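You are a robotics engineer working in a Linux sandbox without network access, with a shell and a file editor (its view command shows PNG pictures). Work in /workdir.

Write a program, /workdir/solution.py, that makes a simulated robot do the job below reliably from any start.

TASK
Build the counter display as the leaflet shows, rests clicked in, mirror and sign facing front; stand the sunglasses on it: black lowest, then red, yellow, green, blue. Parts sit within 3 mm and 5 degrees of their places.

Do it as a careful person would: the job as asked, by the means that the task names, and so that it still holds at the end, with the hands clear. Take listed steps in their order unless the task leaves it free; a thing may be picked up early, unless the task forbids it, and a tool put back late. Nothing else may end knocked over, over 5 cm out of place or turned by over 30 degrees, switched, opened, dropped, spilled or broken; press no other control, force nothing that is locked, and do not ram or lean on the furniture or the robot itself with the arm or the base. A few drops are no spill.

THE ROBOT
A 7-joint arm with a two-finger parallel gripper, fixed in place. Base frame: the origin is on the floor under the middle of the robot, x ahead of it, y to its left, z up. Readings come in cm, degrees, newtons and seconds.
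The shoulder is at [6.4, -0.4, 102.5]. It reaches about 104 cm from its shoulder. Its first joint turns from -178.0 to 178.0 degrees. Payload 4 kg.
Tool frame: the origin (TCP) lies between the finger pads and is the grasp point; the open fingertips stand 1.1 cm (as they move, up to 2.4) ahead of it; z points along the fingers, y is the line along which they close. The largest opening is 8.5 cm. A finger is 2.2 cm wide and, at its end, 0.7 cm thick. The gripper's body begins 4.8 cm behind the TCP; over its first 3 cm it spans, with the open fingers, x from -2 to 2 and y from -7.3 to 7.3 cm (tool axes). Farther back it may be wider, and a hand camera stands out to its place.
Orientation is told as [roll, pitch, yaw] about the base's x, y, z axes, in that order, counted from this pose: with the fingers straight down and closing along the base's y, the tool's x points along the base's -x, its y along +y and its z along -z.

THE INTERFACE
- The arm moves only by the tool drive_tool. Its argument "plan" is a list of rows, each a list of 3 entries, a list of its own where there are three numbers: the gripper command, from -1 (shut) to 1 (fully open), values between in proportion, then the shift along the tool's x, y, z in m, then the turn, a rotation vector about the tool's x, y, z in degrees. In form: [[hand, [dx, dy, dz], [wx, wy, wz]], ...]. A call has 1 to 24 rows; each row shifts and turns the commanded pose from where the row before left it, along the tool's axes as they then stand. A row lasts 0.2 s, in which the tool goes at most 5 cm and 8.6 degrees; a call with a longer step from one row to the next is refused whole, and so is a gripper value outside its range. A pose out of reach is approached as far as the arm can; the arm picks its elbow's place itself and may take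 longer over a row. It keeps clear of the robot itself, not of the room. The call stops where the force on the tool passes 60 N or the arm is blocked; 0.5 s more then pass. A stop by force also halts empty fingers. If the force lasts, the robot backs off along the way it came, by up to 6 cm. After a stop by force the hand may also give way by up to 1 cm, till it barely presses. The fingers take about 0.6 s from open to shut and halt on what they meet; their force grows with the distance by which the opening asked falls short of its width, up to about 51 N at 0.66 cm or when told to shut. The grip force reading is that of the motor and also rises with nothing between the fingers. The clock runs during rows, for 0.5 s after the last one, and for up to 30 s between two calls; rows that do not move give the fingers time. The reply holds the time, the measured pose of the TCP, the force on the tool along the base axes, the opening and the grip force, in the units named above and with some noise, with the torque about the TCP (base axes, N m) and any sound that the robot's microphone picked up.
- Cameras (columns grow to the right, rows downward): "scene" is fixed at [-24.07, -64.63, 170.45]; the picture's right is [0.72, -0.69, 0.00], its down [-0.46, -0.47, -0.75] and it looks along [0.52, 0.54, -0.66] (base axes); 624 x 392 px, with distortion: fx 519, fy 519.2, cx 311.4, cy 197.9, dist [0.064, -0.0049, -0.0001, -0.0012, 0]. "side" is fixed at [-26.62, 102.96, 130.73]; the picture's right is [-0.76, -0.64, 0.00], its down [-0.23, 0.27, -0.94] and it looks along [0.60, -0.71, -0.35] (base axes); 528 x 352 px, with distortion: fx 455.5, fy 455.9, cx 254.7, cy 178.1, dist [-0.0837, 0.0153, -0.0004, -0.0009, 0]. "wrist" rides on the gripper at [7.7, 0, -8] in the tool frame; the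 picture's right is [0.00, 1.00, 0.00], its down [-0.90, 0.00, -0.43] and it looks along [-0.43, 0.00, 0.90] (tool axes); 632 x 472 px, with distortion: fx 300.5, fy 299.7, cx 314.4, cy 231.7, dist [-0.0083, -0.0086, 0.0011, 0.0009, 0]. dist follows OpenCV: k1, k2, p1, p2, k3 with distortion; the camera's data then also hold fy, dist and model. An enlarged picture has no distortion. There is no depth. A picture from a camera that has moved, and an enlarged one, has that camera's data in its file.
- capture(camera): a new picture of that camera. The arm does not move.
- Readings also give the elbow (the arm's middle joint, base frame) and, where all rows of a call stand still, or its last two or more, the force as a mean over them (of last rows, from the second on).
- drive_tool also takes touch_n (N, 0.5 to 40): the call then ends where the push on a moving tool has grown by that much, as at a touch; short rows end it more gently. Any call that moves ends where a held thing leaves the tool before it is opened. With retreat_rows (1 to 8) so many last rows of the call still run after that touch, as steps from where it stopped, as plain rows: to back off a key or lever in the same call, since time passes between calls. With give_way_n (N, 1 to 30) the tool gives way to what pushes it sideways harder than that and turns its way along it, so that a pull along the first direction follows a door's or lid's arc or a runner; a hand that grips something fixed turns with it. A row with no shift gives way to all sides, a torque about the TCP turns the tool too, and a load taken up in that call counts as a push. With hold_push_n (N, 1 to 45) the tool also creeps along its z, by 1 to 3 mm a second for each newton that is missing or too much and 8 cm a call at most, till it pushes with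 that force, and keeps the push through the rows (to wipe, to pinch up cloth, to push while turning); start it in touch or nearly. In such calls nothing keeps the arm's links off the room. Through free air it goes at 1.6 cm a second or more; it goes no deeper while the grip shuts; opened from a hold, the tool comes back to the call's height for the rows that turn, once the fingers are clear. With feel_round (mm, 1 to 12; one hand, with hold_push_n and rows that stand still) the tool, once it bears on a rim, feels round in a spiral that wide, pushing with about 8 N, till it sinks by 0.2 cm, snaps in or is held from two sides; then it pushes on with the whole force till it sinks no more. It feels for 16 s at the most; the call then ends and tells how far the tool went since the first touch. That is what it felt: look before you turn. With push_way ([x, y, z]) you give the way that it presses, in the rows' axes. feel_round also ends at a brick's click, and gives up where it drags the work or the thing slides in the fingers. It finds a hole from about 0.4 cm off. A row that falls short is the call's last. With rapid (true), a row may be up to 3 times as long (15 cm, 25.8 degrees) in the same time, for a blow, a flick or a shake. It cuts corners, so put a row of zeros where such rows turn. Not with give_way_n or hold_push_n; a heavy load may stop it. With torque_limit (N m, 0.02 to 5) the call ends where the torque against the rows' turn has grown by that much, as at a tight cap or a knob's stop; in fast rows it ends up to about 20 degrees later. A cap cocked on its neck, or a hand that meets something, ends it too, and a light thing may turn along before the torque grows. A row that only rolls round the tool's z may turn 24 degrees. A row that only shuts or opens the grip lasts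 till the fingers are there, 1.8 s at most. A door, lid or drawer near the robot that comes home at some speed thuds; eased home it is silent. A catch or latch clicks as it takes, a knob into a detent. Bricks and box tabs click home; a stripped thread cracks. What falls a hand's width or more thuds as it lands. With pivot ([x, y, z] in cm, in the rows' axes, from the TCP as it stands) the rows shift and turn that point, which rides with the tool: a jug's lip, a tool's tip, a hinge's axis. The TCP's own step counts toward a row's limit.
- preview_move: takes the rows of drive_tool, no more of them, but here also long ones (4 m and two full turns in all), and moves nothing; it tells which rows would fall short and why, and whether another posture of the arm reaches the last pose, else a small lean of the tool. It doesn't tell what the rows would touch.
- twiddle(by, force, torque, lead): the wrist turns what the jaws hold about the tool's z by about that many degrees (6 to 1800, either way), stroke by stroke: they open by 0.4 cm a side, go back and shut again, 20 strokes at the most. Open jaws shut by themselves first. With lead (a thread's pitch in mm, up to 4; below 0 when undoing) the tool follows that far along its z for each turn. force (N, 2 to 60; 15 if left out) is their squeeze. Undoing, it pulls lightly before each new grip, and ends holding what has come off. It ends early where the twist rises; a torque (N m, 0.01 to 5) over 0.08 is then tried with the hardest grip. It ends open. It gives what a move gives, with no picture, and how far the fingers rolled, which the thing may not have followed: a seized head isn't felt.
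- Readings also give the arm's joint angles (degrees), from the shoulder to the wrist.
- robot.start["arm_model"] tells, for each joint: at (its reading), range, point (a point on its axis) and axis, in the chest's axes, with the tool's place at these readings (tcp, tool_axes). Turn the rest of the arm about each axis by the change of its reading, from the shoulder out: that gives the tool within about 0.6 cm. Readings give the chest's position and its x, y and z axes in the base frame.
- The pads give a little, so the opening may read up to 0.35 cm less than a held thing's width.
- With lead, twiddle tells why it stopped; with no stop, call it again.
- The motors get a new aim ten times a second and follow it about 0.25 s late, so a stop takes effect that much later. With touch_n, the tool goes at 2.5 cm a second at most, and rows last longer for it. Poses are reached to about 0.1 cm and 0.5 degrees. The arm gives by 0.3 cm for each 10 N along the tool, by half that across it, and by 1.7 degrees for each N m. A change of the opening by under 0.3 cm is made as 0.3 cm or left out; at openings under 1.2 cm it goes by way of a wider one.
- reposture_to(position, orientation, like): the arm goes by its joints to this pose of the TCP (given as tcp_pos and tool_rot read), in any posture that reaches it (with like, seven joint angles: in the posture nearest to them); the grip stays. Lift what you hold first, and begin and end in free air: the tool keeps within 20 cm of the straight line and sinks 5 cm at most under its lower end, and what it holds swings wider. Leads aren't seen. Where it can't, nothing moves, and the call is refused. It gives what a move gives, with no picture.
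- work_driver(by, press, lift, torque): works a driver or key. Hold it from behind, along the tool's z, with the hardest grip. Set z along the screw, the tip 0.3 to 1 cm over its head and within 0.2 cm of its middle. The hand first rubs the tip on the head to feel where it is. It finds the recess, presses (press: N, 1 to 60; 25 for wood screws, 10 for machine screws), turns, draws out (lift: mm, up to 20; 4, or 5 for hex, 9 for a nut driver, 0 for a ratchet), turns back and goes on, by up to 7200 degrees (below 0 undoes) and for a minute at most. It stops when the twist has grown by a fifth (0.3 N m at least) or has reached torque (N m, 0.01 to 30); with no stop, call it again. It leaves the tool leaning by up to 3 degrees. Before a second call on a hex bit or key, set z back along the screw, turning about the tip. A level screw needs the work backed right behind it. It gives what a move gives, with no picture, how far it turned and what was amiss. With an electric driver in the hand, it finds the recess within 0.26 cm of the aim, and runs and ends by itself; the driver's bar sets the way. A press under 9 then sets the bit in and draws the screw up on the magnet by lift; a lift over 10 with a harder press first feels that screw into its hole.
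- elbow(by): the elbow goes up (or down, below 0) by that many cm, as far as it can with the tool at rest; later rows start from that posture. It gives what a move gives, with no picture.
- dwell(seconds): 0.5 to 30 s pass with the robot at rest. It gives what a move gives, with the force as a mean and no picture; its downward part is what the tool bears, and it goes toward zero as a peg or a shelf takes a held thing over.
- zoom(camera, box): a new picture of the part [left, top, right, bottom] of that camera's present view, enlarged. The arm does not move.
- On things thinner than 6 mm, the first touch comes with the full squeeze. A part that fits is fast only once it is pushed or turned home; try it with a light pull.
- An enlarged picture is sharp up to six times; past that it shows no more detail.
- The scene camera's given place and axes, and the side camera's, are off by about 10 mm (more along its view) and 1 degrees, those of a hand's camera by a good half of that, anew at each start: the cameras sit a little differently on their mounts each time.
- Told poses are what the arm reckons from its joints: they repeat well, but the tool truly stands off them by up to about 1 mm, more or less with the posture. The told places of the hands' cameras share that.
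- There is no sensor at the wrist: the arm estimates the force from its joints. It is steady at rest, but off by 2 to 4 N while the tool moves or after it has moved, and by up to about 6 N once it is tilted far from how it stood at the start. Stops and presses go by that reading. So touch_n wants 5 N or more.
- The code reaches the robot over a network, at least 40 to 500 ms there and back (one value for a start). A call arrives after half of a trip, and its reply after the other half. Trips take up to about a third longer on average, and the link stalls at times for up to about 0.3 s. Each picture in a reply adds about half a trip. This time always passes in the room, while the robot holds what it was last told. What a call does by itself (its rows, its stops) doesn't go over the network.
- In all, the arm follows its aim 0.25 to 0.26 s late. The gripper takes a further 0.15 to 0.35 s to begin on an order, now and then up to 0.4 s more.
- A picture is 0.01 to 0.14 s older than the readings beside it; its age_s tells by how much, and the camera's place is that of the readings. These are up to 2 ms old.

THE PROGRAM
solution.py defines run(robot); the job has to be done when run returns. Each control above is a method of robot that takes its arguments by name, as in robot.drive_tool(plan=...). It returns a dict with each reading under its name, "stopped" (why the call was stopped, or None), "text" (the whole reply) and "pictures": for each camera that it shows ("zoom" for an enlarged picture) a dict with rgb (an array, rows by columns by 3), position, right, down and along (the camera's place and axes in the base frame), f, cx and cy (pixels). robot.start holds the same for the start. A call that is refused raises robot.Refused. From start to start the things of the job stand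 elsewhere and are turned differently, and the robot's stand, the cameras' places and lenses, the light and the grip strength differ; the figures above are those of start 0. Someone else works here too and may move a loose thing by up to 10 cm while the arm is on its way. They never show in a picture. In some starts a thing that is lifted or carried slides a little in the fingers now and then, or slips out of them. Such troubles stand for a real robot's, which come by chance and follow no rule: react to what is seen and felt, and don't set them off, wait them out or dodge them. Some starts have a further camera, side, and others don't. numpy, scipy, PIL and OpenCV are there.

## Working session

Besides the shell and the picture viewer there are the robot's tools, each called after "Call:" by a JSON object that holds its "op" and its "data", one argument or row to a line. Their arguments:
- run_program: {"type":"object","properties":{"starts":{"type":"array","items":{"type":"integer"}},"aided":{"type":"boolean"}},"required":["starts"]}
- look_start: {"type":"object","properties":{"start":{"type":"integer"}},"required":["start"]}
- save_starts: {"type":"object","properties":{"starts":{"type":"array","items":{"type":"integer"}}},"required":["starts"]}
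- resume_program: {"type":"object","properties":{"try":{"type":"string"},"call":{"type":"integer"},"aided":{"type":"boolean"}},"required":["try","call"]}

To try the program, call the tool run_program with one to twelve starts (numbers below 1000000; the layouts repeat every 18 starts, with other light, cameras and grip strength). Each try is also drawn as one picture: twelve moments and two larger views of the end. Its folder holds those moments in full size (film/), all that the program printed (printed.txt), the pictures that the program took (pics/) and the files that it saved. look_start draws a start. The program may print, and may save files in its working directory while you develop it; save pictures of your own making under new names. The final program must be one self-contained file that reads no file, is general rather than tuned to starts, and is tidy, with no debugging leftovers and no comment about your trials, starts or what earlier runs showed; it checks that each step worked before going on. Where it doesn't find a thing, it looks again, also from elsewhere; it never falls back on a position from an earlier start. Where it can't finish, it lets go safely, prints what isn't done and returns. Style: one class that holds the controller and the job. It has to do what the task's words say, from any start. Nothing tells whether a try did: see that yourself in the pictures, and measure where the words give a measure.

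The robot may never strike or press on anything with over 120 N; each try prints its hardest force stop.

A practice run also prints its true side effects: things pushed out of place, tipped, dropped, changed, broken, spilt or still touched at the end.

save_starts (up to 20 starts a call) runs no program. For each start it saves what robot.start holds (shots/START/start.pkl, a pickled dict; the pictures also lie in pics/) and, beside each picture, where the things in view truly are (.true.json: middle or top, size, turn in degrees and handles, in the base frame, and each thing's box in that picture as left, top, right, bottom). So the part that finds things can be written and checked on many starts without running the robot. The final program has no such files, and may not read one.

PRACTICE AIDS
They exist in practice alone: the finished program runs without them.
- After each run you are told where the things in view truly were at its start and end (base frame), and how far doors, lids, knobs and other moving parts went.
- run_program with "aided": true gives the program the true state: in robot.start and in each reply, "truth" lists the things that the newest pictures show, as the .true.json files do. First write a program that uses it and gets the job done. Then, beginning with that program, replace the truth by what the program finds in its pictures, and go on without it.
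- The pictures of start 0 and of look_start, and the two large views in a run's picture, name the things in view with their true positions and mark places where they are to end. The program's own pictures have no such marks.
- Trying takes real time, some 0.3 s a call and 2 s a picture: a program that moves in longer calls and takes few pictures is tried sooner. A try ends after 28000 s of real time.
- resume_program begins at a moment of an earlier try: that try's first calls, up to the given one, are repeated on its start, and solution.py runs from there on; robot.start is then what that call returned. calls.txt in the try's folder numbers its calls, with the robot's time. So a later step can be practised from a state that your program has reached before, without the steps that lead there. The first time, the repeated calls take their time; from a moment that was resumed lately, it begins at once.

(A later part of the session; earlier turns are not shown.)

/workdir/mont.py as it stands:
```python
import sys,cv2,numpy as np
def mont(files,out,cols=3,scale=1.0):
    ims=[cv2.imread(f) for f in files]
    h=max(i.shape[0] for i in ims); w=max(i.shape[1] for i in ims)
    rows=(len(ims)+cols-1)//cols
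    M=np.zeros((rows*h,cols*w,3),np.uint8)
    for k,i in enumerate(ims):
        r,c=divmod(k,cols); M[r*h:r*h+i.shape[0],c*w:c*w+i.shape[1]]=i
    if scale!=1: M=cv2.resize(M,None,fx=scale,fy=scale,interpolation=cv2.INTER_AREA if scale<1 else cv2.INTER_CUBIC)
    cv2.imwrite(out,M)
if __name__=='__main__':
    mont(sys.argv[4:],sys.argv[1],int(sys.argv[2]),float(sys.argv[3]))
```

View /workdir/v/b.png

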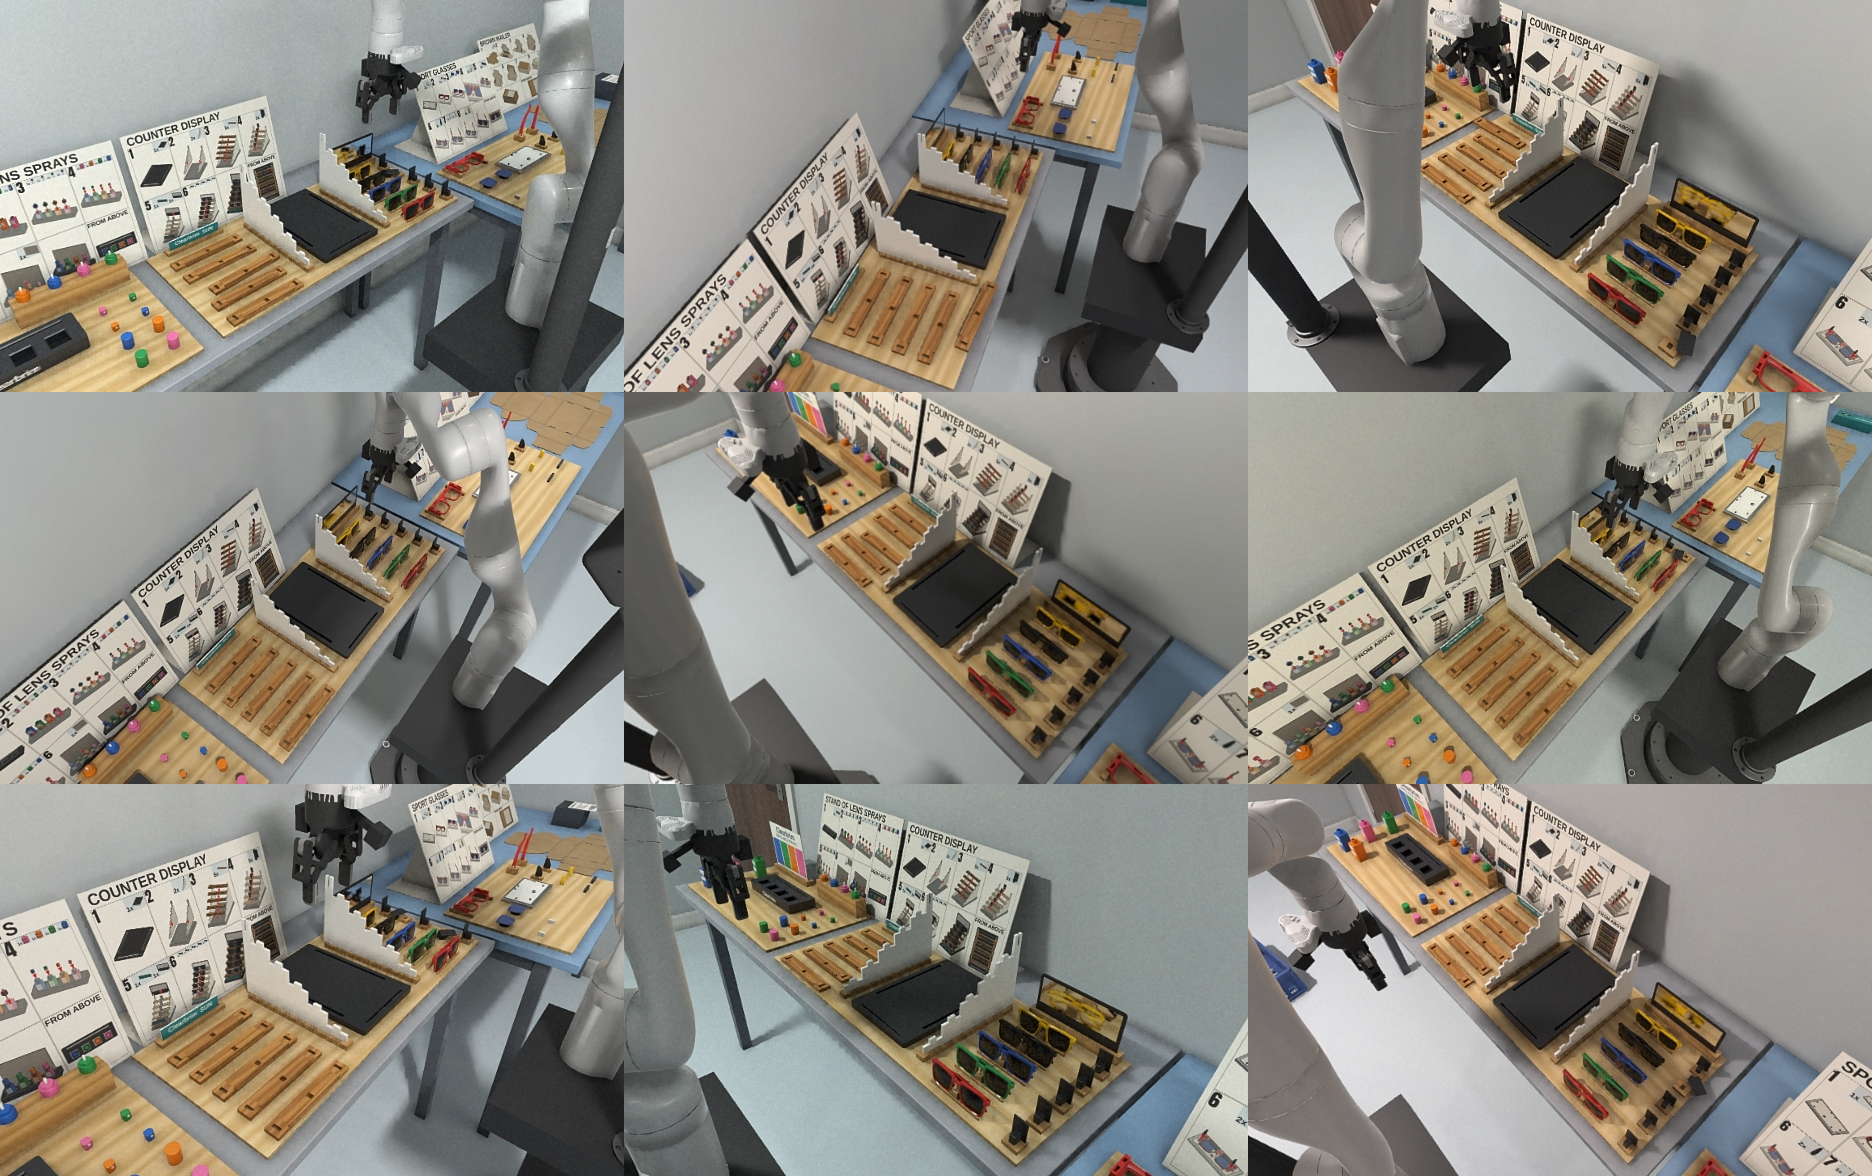

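```bash
cd /workdir; cat > lib0.py <<'E'
import numpy as np, pickle
from scipy.spatial.transform import Rotation as Rot
R0=np.diag([-1.,1,-1])
def rpy(r,p,y): return Rot.from_euler('xyz',[r,p,y],degrees=True).as_matrix()@R0
class X:
    def __init__(s,robot):
        s.r=robot; s.last=robot.start; s.g=1.0; s.n=0; s.log=[]
    def pose(s): return np.array(s.last['tcp_pos'],float), rpy(*s.last['tool_rot'])
    def go(s,p,R=None,g=None,step=4.0,hold=1,**kw):
        if g is not None: s.g=g
        p0,Ra=s.pose(); p=np.array(p,float)
        if R is None: R=Ra
        rv=Rot.from_matrix(Ra.T@R).as_rotvec()
        n=int(max(1,np.ceil(np.linalg.norm(p-p0)/step),np.ceil(np.degrees(np.linalg.norm(rv))/8)))
        rows=[]; Rc=Ra
        for i in range(n):
            rows.append([s.g,list(Rc.T@(p-p0)/n/100),list(np.degrees(rv)/n)])
            Rc=Rc@Rot.from_rotvec(rv/n).as_matrix()
        rows+= [[s.g,[0,0,0],[0,0,0]]]*hold
        for i in range(0,len(rows),24):
            s.last=s.r.drive_tool(plan=rows[i:i+24],**kw)
            if s.last['stopped']: print('STOP',s.last['stopped']); break
        print('go',np.round(p,2),'->',s.last['tcp_pos'],s.last['tool_rot'],'F',s.last['force'],'w',s.last['width'],'t',s.last['t'],list(s.last.get('pictures',{})),s.last['joint angles'])
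        return s.last
    def keep(s,name,rep):
        pickle.dump(rep,open(name+'.pkl','wb'))
    def cap(s,name,cam='wrist'):
        r=s.r.capture(camera=cam); s.keep(name,r); return r
    def zoom(s,name,box,cam='wrist'):
        r=s.r.zoom(camera=cam,box=box); s.keep(name,r); return r
E
cat lib0.py > solution.py; cat >> solution.py <<'E'
def run(robot):
    x=X(robot)
    print([k for k in dir(robot) if not k.startswith('_')])
    print(robot.start['truth'])
    r=x.go([40,7.5,108],rpy(0,0,0))
    print(r['text'])
    r=x.cap('top'); print(r['text']); print(r.keys())
    x.go([48,7.5,100],rpy(0,-35,0))
    x.cap('leaf')
    r=x.zoom('leafz',[158,118,474,354]); print(r['text'], {k:(v if k!='rgb' else v.shape) for k,v in r['pictures']['zoom'].items()})
    x.go([40,-22,100],rpy(0,0,0))
    x.cap('right')
    x.go([45,35,100],rpy(0,0,0))
    x.cap('left')
E
```

```text
(no output)
```

Call:
{"op": "run_program", "data": {
  "starts": [0],
  "aided": true
}}

```text
start 0: the program ran to its end; ended at 16 s after 9 calls; force stops 0; side effects: none; picture: runs/003_start0/film.png
truly, at the start (base frame, cm): stepped side middle [50.1, 21.2, 84.3], turned -90.0 degrees; stepped side middle [50.1, -6.2, 84.3], turned -90.0 degrees; display shelf middle [34.8, 35.5, 75.6], turned -90.0 degrees; black display sunglasses middle [53.1, -17.7, 77.3], turned -90.0 degrees; display shelf middle [40.8, 35.5, 75.6], turned -90.0 degrees; red display sunglasses middle [35.1, -17.7, 77.3], turned -90.0 degrees; display shelf middle [46.8, 35.5, 75.6], turned -90.0 degrees; yellow display sunglasses middle [59.1, -17.7, 77.3], turned -90.0 degrees; display shelf middle [52.8, 35.5, 75.6], turned -90.0 degrees; green display sunglasses middle [41.1, -17.7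, 77.3], turned -90.0 degrees; display shelf middle [58.8, 35.5, 75.6], turned -90.0 degrees; blue display sunglasses middle [47.1, -17.7, 77.3], turned -90.0 degrees; display mirror middle [64.8, -21.0, 80.5], turned -90.0 degrees; name sign middle [64.8, 35.5, 76.7], turned -90.0 degrees; nose rest middle [35.3, -30.5, 77.6], turned -90.0 degrees; nose rest middle [41.3, -30.5, 77.6], turned -90.0 degrees
truly, at the end (base frame, cm): stepped side middle [50.1, 21.2, 84.3], turned -90.0 degrees; stepped side middle [50.1, -6.2, 84.3], turned -90.0 degrees; display shelf middle [34.8, 35.5, 75.6], turned -90.0 degrees; black display sunglasses middle [53.1, -17.7, 77.3], turned -90.0 degrees; display shelf middle [40.8, 35.5, 75.6], turned -90.0 degrees; red display sunglasses middle [35.1, -17.7, 77.3], turned -90.0 degrees; display shelf middle [46.8, 35.5, 75.6], turned -90.0 degrees; yellow display sunglasses middle [59.1, -17.7, 77.3], turned -90.0 degrees; display shelf middle [52.8, 35.5, 75.6], turned -90.0 degrees; green display sunglasses middle [41.1, -17.7, 77.3], turned -90.0 degrees; display shelf middle [58.8, 35.5, 75.6], turned -90.0 degrees; blue display sunglasses middle [47.1, -17.7, 77.3], turned -90.0 degrees; display mirror middle [64.8, -21.0, 80.5], turned -90.0 degrees; name sign middle [64.8, 35.5, 76.7], turned -90.0 degrees; nose rest middle [35.3, -30.5, 77.6], turned -90.0 degrees; nose rest middle [41.3, -30.5, 77.6], turned -90.0 degrees
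.6, 1.1, 4.8], 'yaw': -90.0, 'tilt': 4, 'foot_top_z': [74.9, 79.8]}, {'name': 'display shelf', 'centre': [52.8, 35.5, 75.6], 'size': [19.0, 3.0, 1.5], 'yaw': -90.0, 'tilt': 0, 'foot_top_z': [74.9, 76.4]}, {'name': 'green display sunglasses', 'centre': [41.1, -17.7, 77.3], 'size': [13.6, 1.1, 4.8], 'yaw': -90.0, 'tilt': 4, 'foot_top_z': [74.9, 79.8]}, {'name': 'display shelf', 'centre': [58.8, 35.5, 75.6], 'size': [19.0, 3.0, 1.5], 'yaw': -90.0, 'tilt': 0, 'foot_top_z': [74.9, 76.4]}, {'name': 'blue display sunglasses', 'centre': [47.1, -17.7, 77.3], 'size': [13.6, 1.1, 4.8], 'yaw': -90.0, 'tilt': 4, 'foot_top_z': [74.9, 79.8]}, {'name': 'display mirror', 'centre': [64.8, -21.0, 80.5], 'size': [19.0, 0.3, 11.0], 'yaw': -90.0, 'tilt': 0, 'foot_top_z': [75.0, 86.0]}, {'name': 'name sign', 'centre': [64.8, 35.5, 76.7], 'size': [14.0, 0.3, 3.4], 'yaw': -90.0, 'tilt': 0, 'foot_top_z': [75.0, 78.4]}, {'name': 'nose rest', 'centre': [35.3, -30.5, 77.6], 'size': [2.8, 2.0, 4.9], 'yaw': -90.0, 'tilt': 0, 'foot_top_z': [75.1, 80.0]}, {'name': 'nose rest', 'centre': [41.3, -30.5, 77.6], 'size': [2.8, 2.0, 4.9], 'yaw': -90.0, 'tilt': 0, 'foot_top_z': [75.1, 80.0]}]
go [ 40.    7.5 108. ] -> [39.98, 7.44, 107.99] [0.2, -0.1, 0.0] F [0.2, 1.1, 0.2] w 8.53 t 2.3 [] [20.7, 4.9, 9.6, 95.1, -1.0, 79.9, 169.0]
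t: 2.3
tcp_pos: [39.98, 7.44, 107.99]
tool_rot: [0.2, -0.1, 0.0]
force: [0.2, 1.1, 0.2]
moment: [-0.03, 0.0, 0.08]
width: 8.53
grip_force: 0.0
joint angles: [20.7, 4.9, 9.6, 95.1, -1.0, 79.9, 169.0]
elbow: [9.71, 0.8, 144.39]
joints allow a turn about the tool's z of: [350.0, 0.0]
chest position: [0.01, -0.0, 102.48]
chest axes: [[1.0, 0.0, 0.0], [0.0, 1.0, 0.0], [0.0, 0.0, 1.0]]
taken
dict_keys(['stopped', 'text', 'taken', 'truth', 'pictures'])
go [ 48.    7.5 100. ] -> [47.97, 7.57, 99.98] [0.0, -34.8, -0.2] F [0.9, 1.8, 2.2] w 8.53 t 4.4 [] [22.9, 0.6, 5.9, 126.9, 27.8, 21.2, 139.5]
1.98 times; it has an f, cx and cy of its own {'position': array([ 37.19,   7.64, 102.23]), 'right': array([ 3.1e-03,  1.0e+00, -7.0e-04]), 'down': array([ 0.4969, -0.0009,  0.8679]), 'along': array([ 0.8679, -0.0031, -0.4969]), 'f': 596.3, 'cx': 313.2, 'cy': 228.0, 'age_s': 0.041, 'rgb': (472, 632, 3)}
go [ 40. -22. 100.] -> [40.07, -22.09, 100.08] [-0.2, -0.1, 0.2] F [0.2, 1.8, 1.0] w 8.53 t 11.6 [] [-79.8, 53.0, -98.9, 95.1, 52.5, 93.9, 160.6]
go [ 45.  35. 100.] -> [45.09, 35.06, 100.01] [-0.1, -0.2, 0.2] F [0.3, 0.3, 0.4] w 8.53 t 16.2 [] [10.8, 47.9, -69.9, 70.8, 44.4, 88.9, 106.8]
```

```bash
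cd /workdir; ls -R runs/003_start0; cat runs/003_start0/calls.txt; head -c 600 runs/003_start0/printed.txt; python3 mont.py v/a.png 2 1.3 $(ls runs/003_start0/pics/*.png | tail -5)
```

```text
runs/003_start0:
calls.txt
film
film.png
leaf.pkl
leafz.pkl
left.pkl
pics
printed.txt
right.pkl
solution.py
top.pkl

runs/003_start0/film:
00_0s.png
01_0s.png
02_0s.png
03_12s.png
04_12s.png
05_12s.png
06_12s.png
07_12s.png
08_12s.png
09_16s.png
10_16s.png
11_16s.png

runs/003_start0/pics:
000_scene.json
000_scene.png
000_side.json
000_side.png
000_wrist.json
000_wrist.png
002_wrist.json
002_wrist.png
004_wrist.json
004_wrist.png
005_zoom.json
005_zoom.png
008_wrist.json
008_wrist.png
010_wrist.json
010_wrist.png
1 2.3 s drive_tool
2 2.4 s capture
3 4.4 s drive_tool
4 4.5 s capture
5 4.6 s zoom
6 11.6 s drive_tool
7 11.7 s capture
8 16.2 s drive_tool
9 16.3 s capture
['Refused', 'start']
[{'name': 'stepped side', 'centre': [50.1, 21.2, 84.3], 'size': [0.6, 26.0, 18.6], 'yaw': -90.0, 'tilt': 0, 'foot_top_z': [75.0, 93.6]}, {'name': 'stepped side', 'centre': [50.1, -6.2, 84.3], 'size': [0.6, 26.0, 18.6], 'yaw': -90.0, 'tilt': 0, 'foot_top_z': [75.0, 93.6]}, {'name': 'display shelf', 'centre': [34.8, 35.5, 75.6], 'size': [19.0, 3.0, 1.5], 'yaw': -90.0, 'tilt': 0, 'foot_top_z': [74.9, 76.4]}, {'name': 'black display sunglasses', 'centre': [53.1, -17.7, 77.3], 'size': [13.6, 1.1, 4.8], 'yaw': -90.0, 'tilt': 4, 'foot_top_z': [74.9, 79.8]}, {'name': 'display shel
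```

View /workdir/v/a.png

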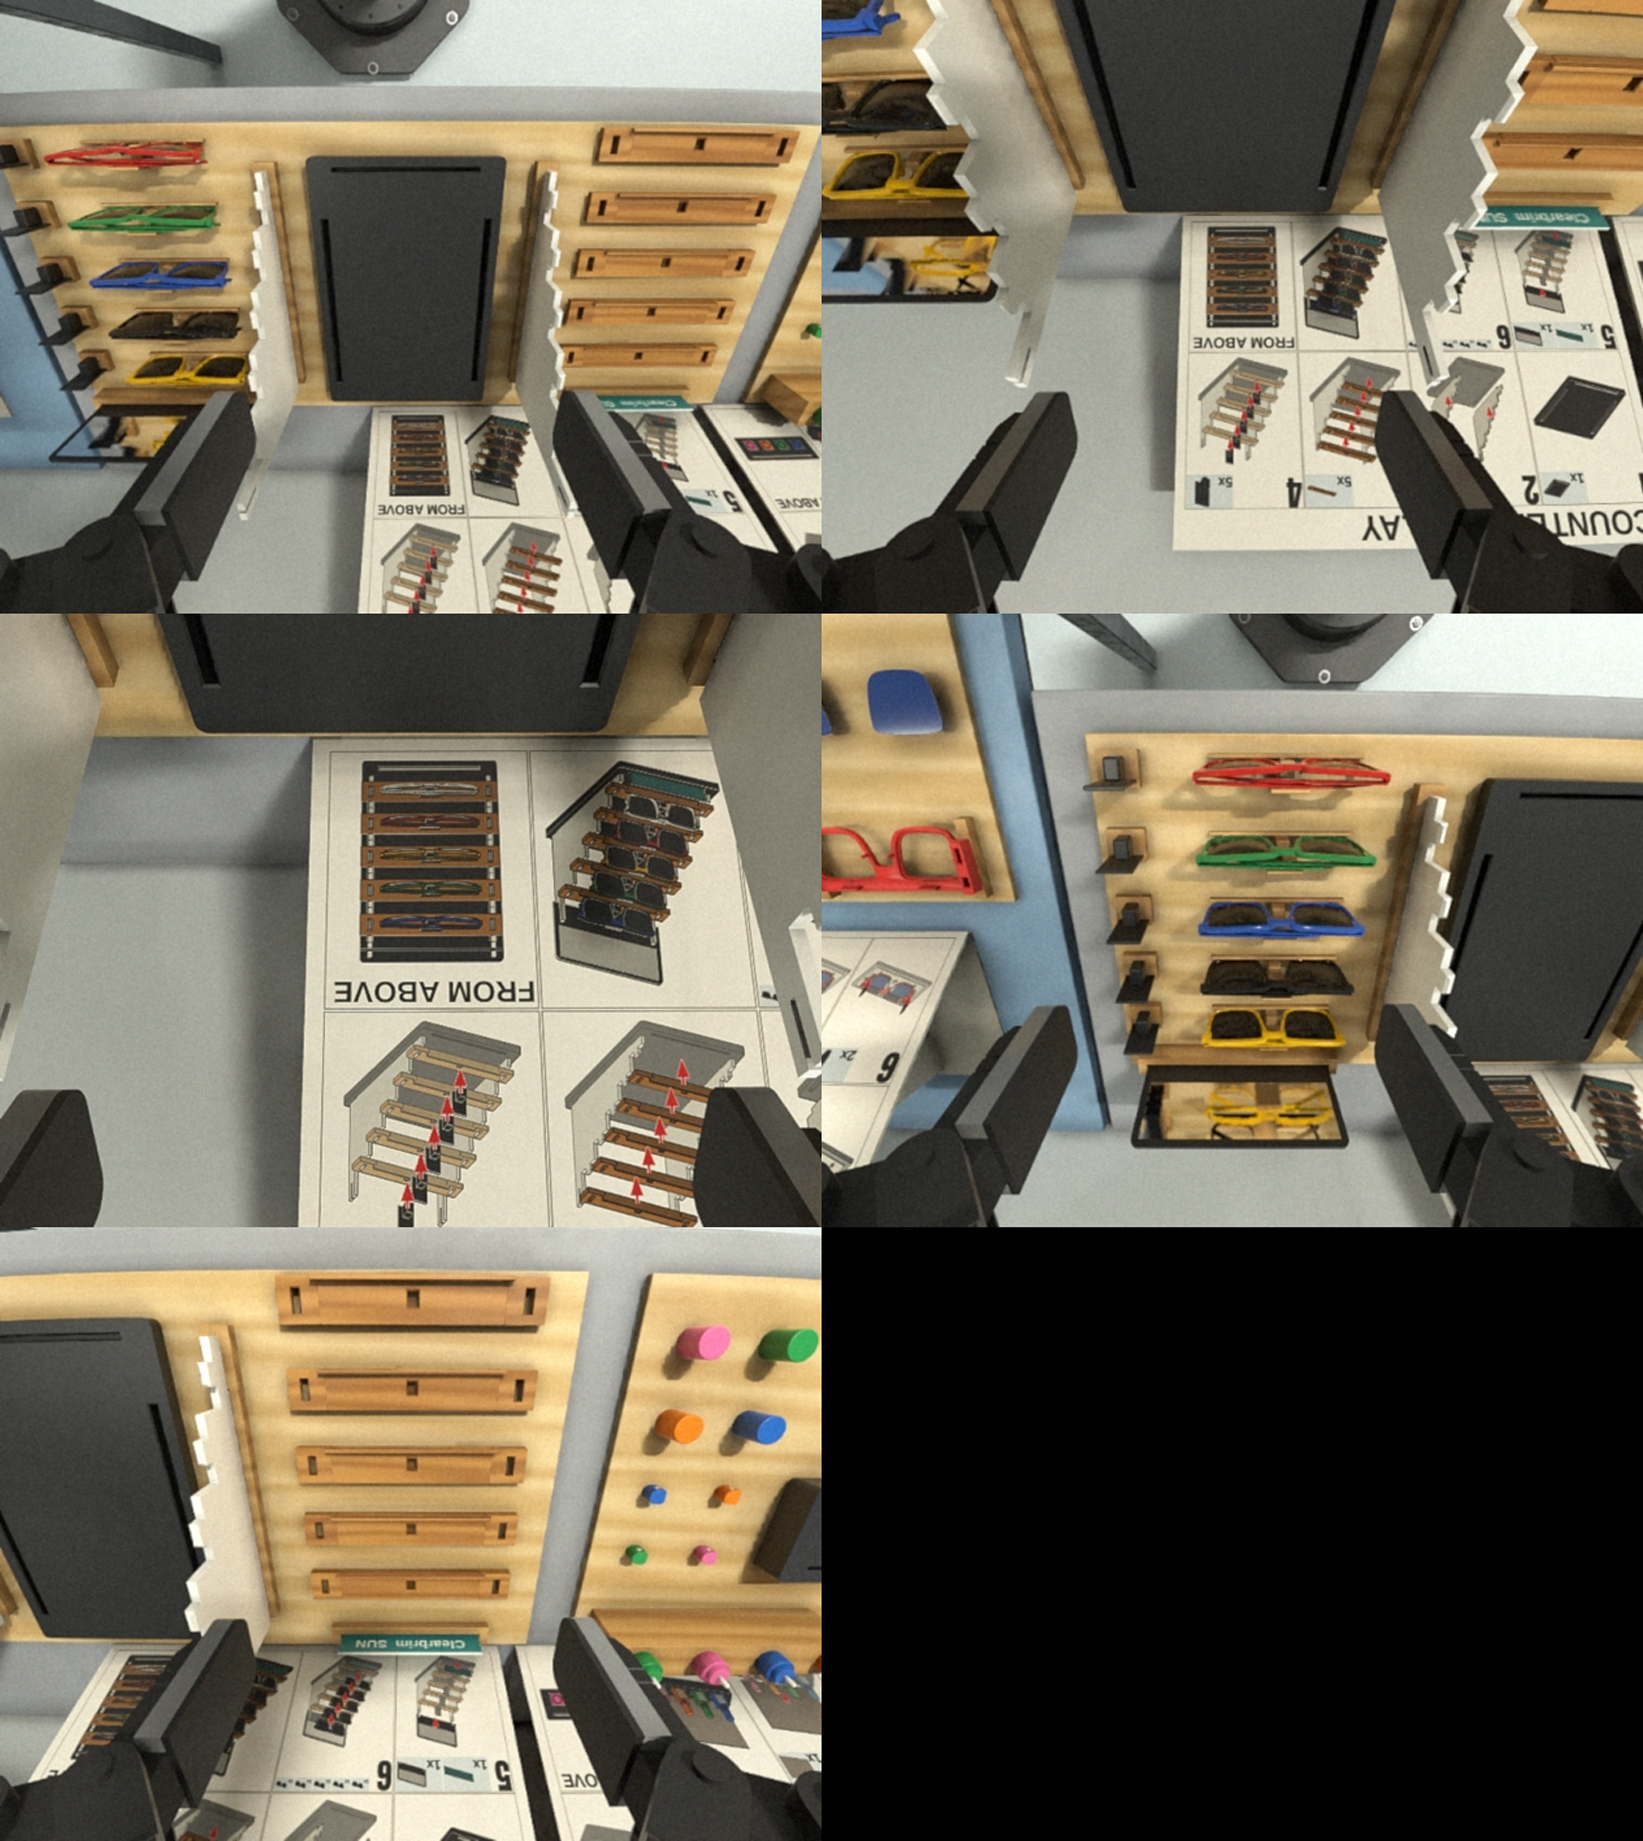

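View /workdir/runs/003_start0/film.png

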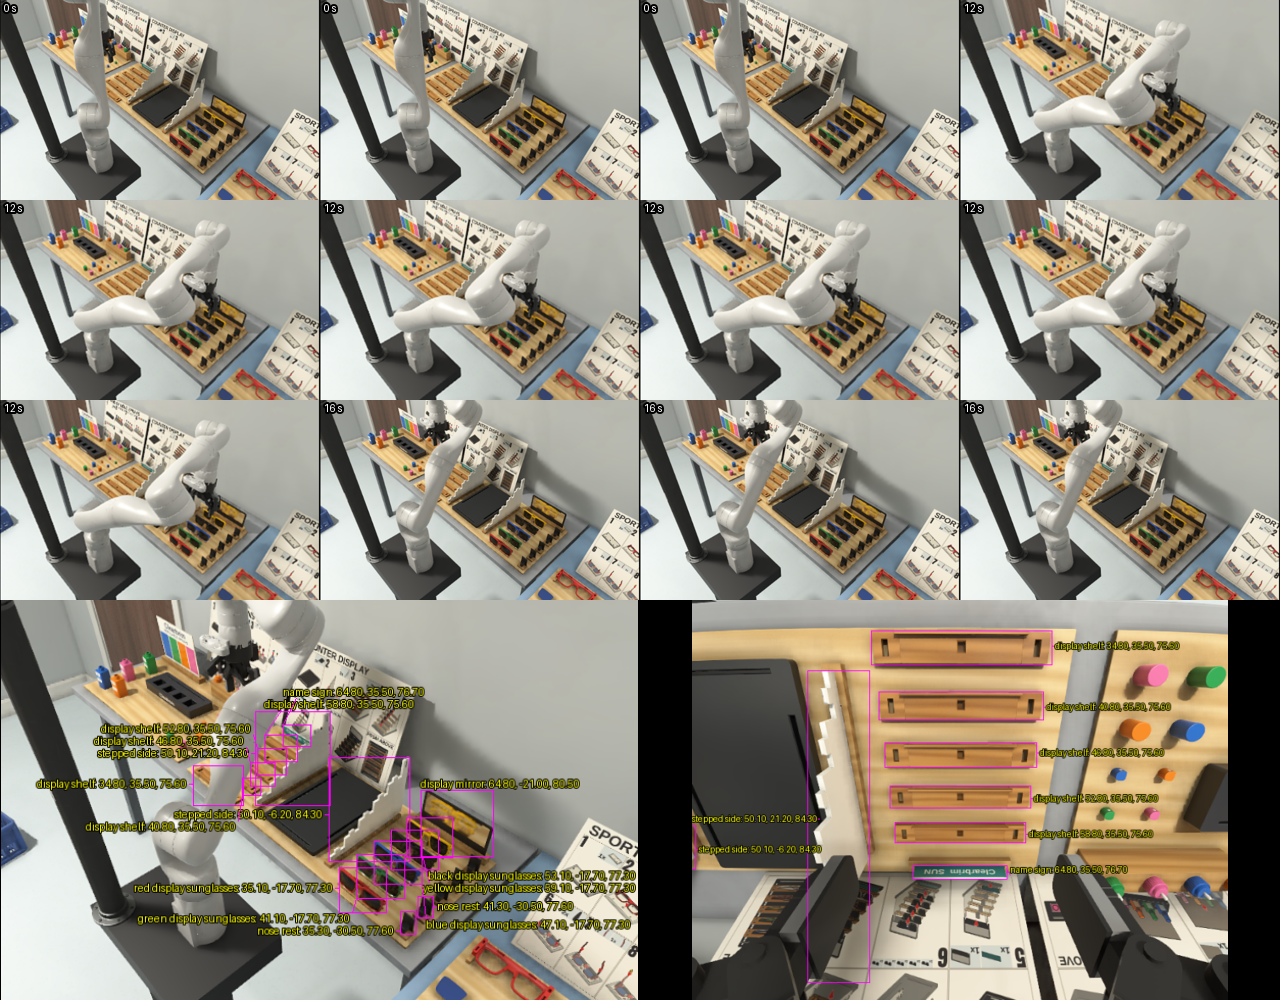

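```bash
cd /workdir; cat >> lib0.py <<'E'
    def camR(s,R):
        # camera axes in base (cols right,down,along)
        return R@np.array([[0,1,0],[-0.903,0,-0.43],[-0.43,0,0.903]]).T
    def look(s,P,R,d,up=0.0,**kw):
        C=s.camR(R); a=C[:,2]-up*C[:,1]; a/=np.linalg.norm(a)
        c=np.array(P,float)-d*a
        return s.go(c-R@np.array([7.7,0,-8]),R,**kw)
    def zoomat(s,name,P,half):
        p,R=s.pose(); C=s.camR(R); c=p+R@np.array([7.7,0,-8])
        q=C.T@(np.array(P,float)-c); u=314.4+300.5*q[0]/q[2]; v=231.7+300.5*q[1]/q[2]; h=300.5*half/q[2]
        box=[int(max(0,u-h)),int(max(0,v-h*.747)),int(min(632,u+h)),int(min(472,v+h*.747))]
        r=s.zoom(name,box); print(name,box,r['text']); return r
    def rep(s,p,R,like=None):
        e=Rot.from_matrix(R@R0.T).as_euler('xyz',degrees=True)
        kw={} if like is None else {'like':like}
        s.last=s.r.reposture_to(position=[float(a) for a in p],orientation=[float(a) for a in e],**kw)
        print('rep',s.last['text'])
E
cat lib0.py > solution.py; cat >> solution.py <<'E'
def run(robot):
    x=X(robot)
    x.go([45,25,112],rpy(0,0,0))
    x.go([52,20,104],rpy(0,-25,0))
    x.cap('leaf')
    for i,(yy,zz) in enumerate([(36,92),(25,92),(15,92),(4,92),(36,80),(25,80),(15,80),(4,80)]):
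        x.zoomat('leaf%d'%i,[68+(zz-75)*.3,yy,zz],8)
    x.go([45,25,112],rpy(0,0,0))
    x.go([45,25,112],rpy(0,0,90))
    x.go([45,25,112],rpy(0,0,-90))
E
cat > topng.py <<'E'
import pickle,sys,cv2,glob,os
d=sys.argv[1]
for f in glob.glob(d+'/*.pkl'):
    r=pickle.load(open(f,'rb'))
    if isinstance(r,dict) and 'pictures' in r:
        for k,p in r['pictures'].items(): cv2.imwrite(f[:-4]+'.png',p['rgb'][:,:,::-1])
E
```

```text
(no output)
```

Call:
{"op": "run_program", "data": {
  "starts": [0]
}}

```text
start 0: the program ran to its end; ended at 14 s after 14 calls; force stops 0; side effects: none; picture: runs/004_start0/film.png
truly, at the start (base frame, cm): stepped side middle [50.1, 21.2, 84.3], turned -90.0 degrees; stepped side middle [50.1, -6.2, 84.3], turned -90.0 degrees; display shelf middle [34.8, 35.5, 75.6], turned -90.0 degrees; black display sunglasses middle [53.1, -17.7, 77.3], turned -90.0 degrees; display shelf middle [40.8, 35.5, 75.6], turned -90.0 degrees; red display sunglasses middle [35.1, -17.7, 77.3], turned -90.0 degrees; display shelf middle [46.8, 35.5, 75.6], turned -90.0 degrees; yellow display sunglasses middle [59.1, -17.7, 77.3], turned -90.0 degrees; display shelf middle [52.8, 35.5, 75.6], turned -90.0 degrees; green display sunglasses middle [41.1, -17.7, 77.3], turned -90.0 degrees; display shelf middle [58.8, 35.5, 75.6], turned -90.0 degrees; blue display sunglasses middle [47.1, -17.7, 77.3], turned -90.0 degrees; display mirror middle [64.8, -21.0, 80.5], turned -90.0 degrees; name sign middle [64.8, 35.5, 76.7], turned -90.0 degrees; nose rest middle [35.3, -30.5, 77.6], turned -90.0 degrees; nose rest middle [41.3, -30.5, 77.6], turned -90.0 degrees
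truly, at the end (base frame, cm): stepped side middle [50.1, 21.2, 84.3], turned -90.0 degrees; stepped side middle [50.1, -6.2, 84.3], turned -90.0 degrees; display shelf middle [34.8, 35.5, 75.6], turned -90.0 degrees; black display sunglasses middle [53.1, -17.7, 77.3], turned -90.0 degrees; display shelf middle [40.8, 35.5, 75.6], turned -90.0 degrees; red display sunglasses middle [35.1, -17.7, 77.3], turned -90.0 degrees; display shelf middle [46.8, 35.5, 75.6], turned -90.0 degrees; yellow display sunglasses middle [59.1, -17.7, 77.3], turned -90.0 degrees; display shelf middle [52.8, 35.5, 75.6], turned -90.0 degrees; green display sunglasses middle [41.1, -17.7, 77.3], turned -90.0 degrees; display shelf middle [58.8, 35.5, 75.6], turned -90.0 degrees; blue display sunglasses middle [47.1, -17.7, 77.3], turned -90.0 degrees; display mirror middle [64.8, -21.0, 80.5], turned -90.0 degrees; name sign middle [64.8, 35.5, 76.7], turned -90.0 degrees; nose rest middle [35.3, -30.5, 77.6], turned -90.0 degrees; nose rest middle [41.3, -30.5, 77.6], turned -90.0 degrees
go [ 45.  25. 112.] -> [44.96, 24.92, 111.99] [0.1, 0.0, 0.0] F [-0.1, 0.1, 0.3] w 8.53 t 1.8 [] [33.5, 20.5, 1.9, 67.6, -0.8, 91.8, 148.2]
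go [ 52.  20. 104.] -> [52.03, 20.01, 104.03] [-0.2, -24.8, -0.1] F [1.0, 1.2, 0.7] w 8.53 t 3.4 [] [32.0, 12.9, 1.0, 98.4, 16.7, 48.5, 139.9]
leaf0 [385, 247, 525, 351] 4.47 times; it has an f, cx and cy of its own
leaf1 [289, 247, 428, 351] 4.53 times; it has an f, cx and cy of its own
leaf2 [201, 246, 341, 351] 4.47 times; it has an f, cx and cy of its own
leaf3 [106, 246, 245, 351] 4.45 times; it has an f, cx and cy of its own
leaf4 [376, 156, 499, 248] 5.09 times; it has an f, cx and cy of its own
leaf5 [292, 156, 414, 248] 5.11 times; it has an f, cx and cy of its own
leaf6 [216, 157, 338, 248] 5.16 times; it has an f, cx and cy of its own
leaf7 [132, 157, 254, 248] 5.12 times; it has an f, cx and cy of its own
go [ 45.  25. 112.] -> [44.88, 25.01, 111.99] [0.0, -0.5, 0.3] F [1.6, 0.0, 0.7] w 8.53 t 5.9 [] [30.6, 20.4, -3.5, 67.8, 1.5, 91.4, 146.6]
go [ 45.  25. 112.] -> [44.97, 24.97, 111.83] [0.0, -0.5, 73.8] F [0.9, 0.0, 1.5] w 8.53 t 9.1 [] [-1.6, 54.2, -108.4, 66.5, 60.5, 117.4, 175.4]
go [ 45.  25. 112.] -> [44.93, 24.98, 112.08] [0.0, -0.2, -90.2] F [1.0, 0.5, 0.0] w 8.53 t 14.1 [] [1.7, 30.2, -58.6, 65.7, 25.8, 96.9, 36.6]
```

```bash
cd /workdir; python3 topng.py runs/004_start0; python3 mont.py v/a.png 4 0.8 runs/004_start0/leaf{7,6,5,4,3,2,1,0}.png; python3 -c "
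import cv2
i=cv2.imread('v/a.png'); cv2.imwrite('v/a.png',i[::-1,::-1])"
```

```text
(no output)
```

View /workdir/v/a.png

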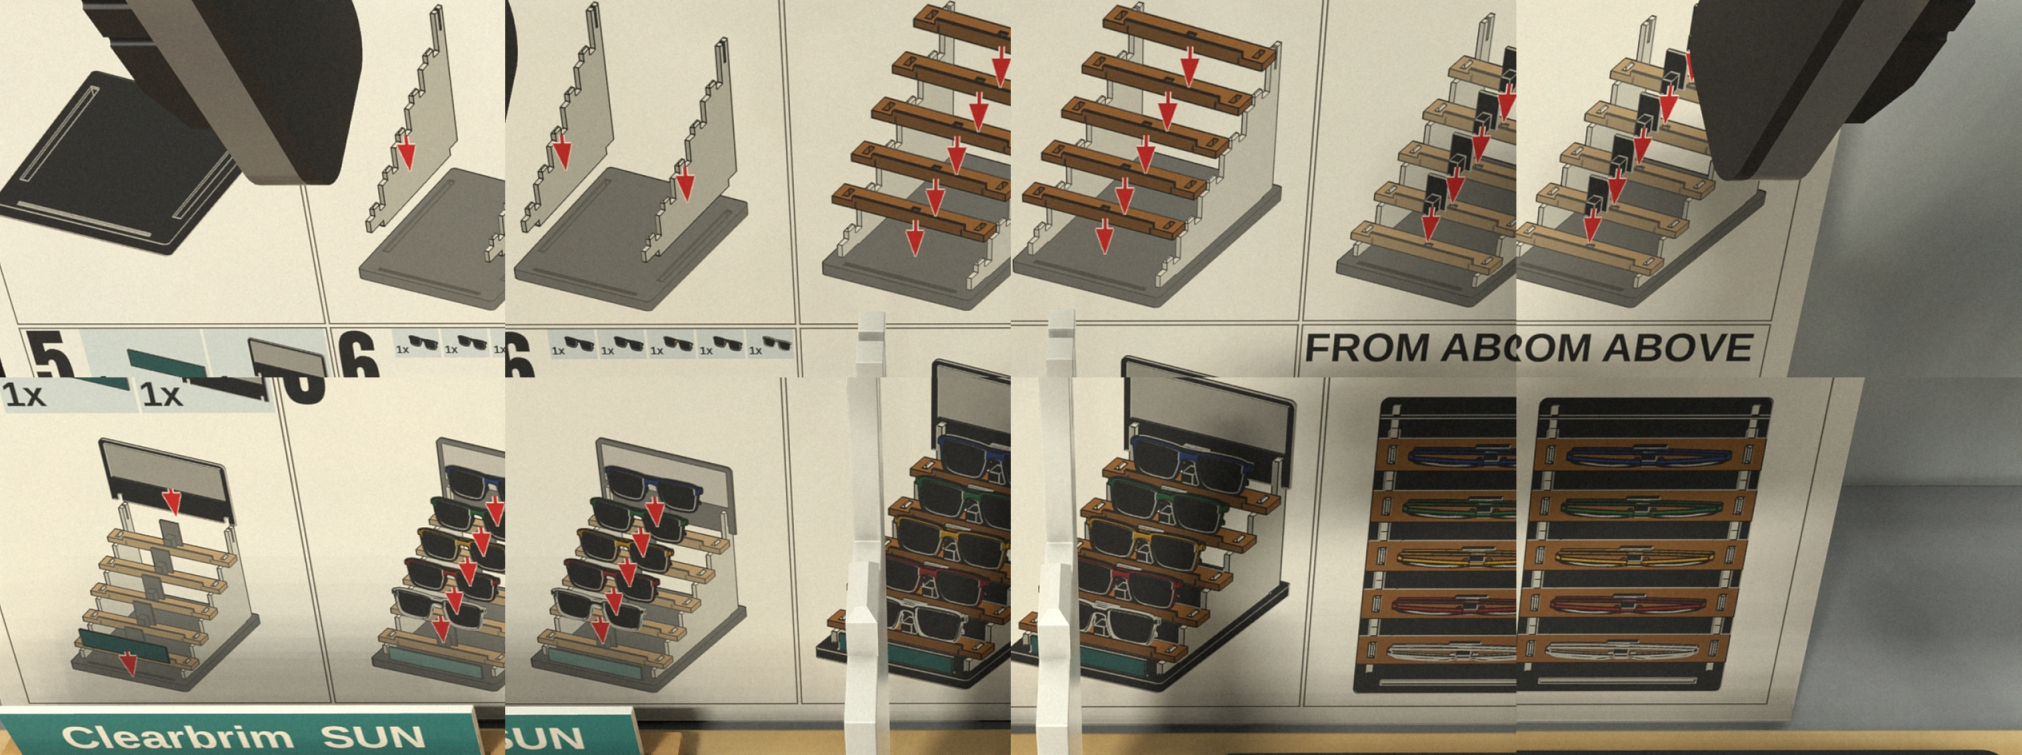

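```bash
cd /workdir; cat >> lib0.py <<'E'
def tool(yaw,tilt=0):
    # tilt>0 : camera looks more level
    return Rot.from_euler('z',yaw,degrees=True).as_matrix()@Rot.from_euler('y',-tilt,degrees=True).as_matrix()@R0
E
cat lib0.py > solution.py; cat >> solution.py <<'E'
def run(robot):
    x=X(robot)
    x.go([45,30,112],tool(-90))
    # side from +y
    x.look([50,21.2,84],tool(-90,35),34,up=0.1); x.cap('sA')
    for i,(xx,zz) in enumerate([(40,78),(47,82),(54,86),(60,90),(60,78)]): x.zoomat('sA%d'%i,[xx,21.2,zz],6)
    x.go([45,30,112],tool(-90))
    x.look([35,35.5,76],tool(-90,20),26,up=0.1); x.cap('shA')
    for i,yy in enumerate([43,35.5,28]): x.zoomat('shA%d'%i,[34.8,yy,76],4.5)
    x.go([45,30,112],tool(-90))
    x.go([45,10,112],tool(-90))
    x.look([49,7.5,76],tool(-90,-15),32,up=0.15); x.cap('bA')
    for i,(xx,yy) in enumerate([(37,14),(37,1),(43,15.5),(43,-0.5),(63,15),(63,0)]): x.zoomat('bA%d'%i,[xx,yy,76.5],5.5)
    x.go([45,0,112],tool(-90))
    x.go([45,-15,108],tool(-180))
    x.look([35,-24,77],tool(-180,20),26,up=0.1); x.cap('gB')
    x.zoomat('gB0',[35,-17.7,77.5],8); x.zoomat('gB1',[35.3,-30.5,77.5],4.5)
    x.go([45,-15,108],tool(-180))
    x.go([45,-25,108],tool(-270))
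    x.look([38,-30.5,77],tool(-270,40),24,up=0.1); x.cap('rC')
    x.zoomat('rC0',[35.3,-30.5,77.5],4.2); x.zoomat('rC1',[35.1,-22,77.5],5.2)
    x.look([62,-30.5,77],tool(-270,40),24,up=0.1); x.cap('mC')
    x.zoomat('mC0',[64.8,-30.5,77.5],4.2)
    x.go([45,-25,108],tool(-270))
    x.go([45,-20,108],tool(-360))
    x.look([35,-24,77],tool(-360,15),24,up=0.1); x.cap('gD')
    x.zoomat('gD0',[35,-17.7,77.5],8); x.zoomat('gD1',[35.3,-30.5,77.5],4.5)
    x.zoomat('mD0',[64.8,-21,80],12)
E
```

```text
(no output)
```

Call:
{"op": "run_program", "data": {
  "starts": [0]
}}

```text
start 0: the program ran to its end; ended at 42 s after 46 calls; force stops 0; side effects: none; picture: runs/005_start0/film.png
truly, at the start (base frame, cm): stepped side middle [50.1, 21.2, 84.3], turned -90.0 degrees; stepped side middle [50.1, -6.2, 84.3], turned -90.0 degrees; display shelf middle [34.8, 35.5, 75.6], turned -90.0 degrees; black display sunglasses middle [53.1, -17.7, 77.3], turned -90.0 degrees; display shelf middle [40.8, 35.5, 75.6], turned -90.0 degrees; red display sunglasses middle [35.1, -17.7, 77.3], turned -90.0 degrees; display shelf middle [46.8, 35.5, 75.6], turned -90.0 degrees; yellow display sunglasses middle [59.1, -17.7, 77.3], turned -90.0 degrees; display shelf middle [52.8, 35.5, 75.6], turned -90.0 degrees; green display sunglasses middle [41.1, -17.7, 77.3], turned -90.0 degrees; display shelf middle [58.8, 35.5, 75.6], turned -90.0 degrees; blue display sunglasses middle [47.1, -17.7, 77.3], turned -90.0 degrees; display mirror middle [64.8, -21.0, 80.5], turned -90.0 degrees; name sign middle [64.8, 35.5, 76.7], turned -90.0 degrees; nose rest middle [35.3, -30.5, 77.6], turned -90.0 degrees; nose rest middle [41.3, -30.5, 77.6], turned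 -90.0 degrees
truly, at the end (base frame, cm): stepped side middle [50.1, 21.2, 84.3], turned -90.0 degrees; stepped side middle [50.1, -6.2, 84.3], turned -90.0 degrees; display shelf middle [34.8, 35.5, 75.6], turned -90.0 degrees; black display sunglasses middle [53.1, -17.7, 77.3], turned -90.0 degrees; display shelf middle [40.8, 35.5, 75.6], turned -90.0 degrees; red display sunglasses middle [35.1, -17.7, 77.3], turned -90.0 degrees; display shelf middle [46.8, 35.5, 75.6], turned -90.0 degrees; yellow display sunglasses middle [59.1, -17.7, 77.3], turned -90.0 degrees; display shelf middle [52.8, 35.5, 75.6], turned -90.0 degrees; green display sunglasses middle [41.1, -17.7, 77.3], turned -90.0 degrees; display shelf middle [58.8, 35.5, 75.6], turned -90.0 degrees; blue display sunglasses middle [47.1, -17.7, 77.3], turned -90.0 degrees; display mirror middle [64.8, -21.0, 80.5], turned -90.0 degrees; name sign middle [64.8, 35.5, 76.7], turned -90.0 degrees; nose rest middle [35.3, -30.5, 77.6], turned -90.0 degrees; nose rest middle [41.3, -30.5, 77.6], turned -90.0 degrees
 -24.1, 69.6, 110.7]
bA0 [138, 79, 249, 162] 5.57 times; it has an f, cx and cy of its own
bA1 [152, 209, 254, 285] 6.15 times; it has an f, cx and cy of its own
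bA2 [197, 62, 309, 146] 5.52 times; it has an f, cx and cy of its own
bA3 [209, 223, 310, 298] 6.24 times; it has an f, cx and cy of its own
bA4 [400, 66, 511, 149] 5.55 times; it has an f, cx and cy of its own
bA5 [394, 217, 496, 293] 6.17 times; it has an f, cx and cy of its own
go [ 45.   0. 112.] -> [44.92, 0.0, 112.06] [0.1, 0.1, -90.0] F [-0.1, 0.3, 0.0] w 8.53 t 17.8 [] [18.1, 10.2, 23.0, 82.1, -4.1, 88.4, 94.7]
go [ 45. -15. 108.] -> [45.08, -15.03, 107.93] [0.1, 0.2, -180.0] F [-0.5, 0.6, 1.0] w 8.53 t 21.0 [] [10.5, 16.8, 43.7, 84.4, -11.7, 83.2, 33.3]
go [ 41.65 -24.    92.11] -> [41.67, -24.05, 92.05] [-0.3, -20.0, -179.9] F [-0.9, -0.3, 1.4] w 8.53 t 22.9 [] [-3.2, 40.9, 43.1, 84.3, -13.6, 79.8, 46.5]
gB0 [146, 135, 334, 276] 3.32 times; it has an f, cx and cy of its own
gB1 [338, 163, 445, 243] 5.87 times; it has an f, cx and cy of its own
go [ 45. -15. 108.] -> [44.96, -14.82, 108.08] [0.3, 0.2, 180.0] F [-0.3, -0.1, -0.3] w 8.53 t 25.1 [] [11.1, 16.5, 43.8, 84.6, -11.3, 83.2, 32.8]
go [ 45. -25. 108.] -> [45.01, -25.05, 107.93] [0.2, -0.1, 90.0] F [0.8, 1.7, -0.4] w 8.53 t 28.2 [] [4.9, 29.9, 65.6, 75.6, -26.9, 91.1, -33.0]
go [ 38.   -40.19  87.91] -> [38.06, -40.27, 87.81] [0.0, -40.1, 90.1] F [1.2, 1.3, 1.7] w 8.53 t 30.5 [] [-51.9, 66.6, 33.6, 42.5, -42.3, 115.7, -16.6]
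rC0 [295, 168, 402, 248] 5.88 times; it has an f, cx and cy of its own
rC1 [292, 210, 392, 284] 6.31 times; it has an f, cx and cy of its own
go [ 62.   -40.19  87.91] -> [45.96, -40.12, 87.87] [-0.3, -39.5, 90.3] F [0.8, 0.7, 1.1] w 8.53 t 33.5 [] [-60.1, 76.2, -28.8, 18.6, 1.2, 117.4, -44.6]
mC0 [21, 167, 128, 247] 5.63 times; it has an f, cx and cy of its own
go [ 45. -25. 108.] -> [45.08, -24.97, 108.08] [-0.1, -0.2, 89.8] F [0.7, -0.5, 0.9] w 8.53 t 36.1 [] [-50.6, 23.5, -28.2, 73.3, 10.7, 85.8, -66.6]
go [ 45. -20. 108.] -> [44.99, -20.05, 107.96] [-0.1, 0.0, 0.1] F [0.3, -1.0, 0.9] w 8.53 t 39.3 [] [-36.1, 18.1, -12.6, 79.1, 4.0, 83.2, -156.2]
go [ 30.83 -24.    90.98] -> [30.71, -23.99, 91.04] [-0.1, -14.5, 0.0] F [1.7, 1.2, 0.5] w 8.53 t 41.5 [] [-67.3, 11.3, -14.2, 125.7, -15.3, 35.5, -114.6]
gD0 [292, 131, 496, 283] 3.08 times; it has an f, cx and cy of its own
gD1 [176, 168, 289, 252] 5.56 times; it has an f, cx and cy of its own
mD0 [248, 331, 424, 463] 3.52 times; it has an f, cx and cy of its own
```

```bash
cd /workdir; d=runs/005_start0; python3 topng.py $d; python3 mont.py v/a.png 3 1 $d/sA{,0,1,2,3,4}.png;  python3 mont.py v/b.png 3 1 $d/{shA0,shA1,shA2,gB0,gB1,rC0,rC1,gD0,gD1}.png
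```

```text
(no output)
```

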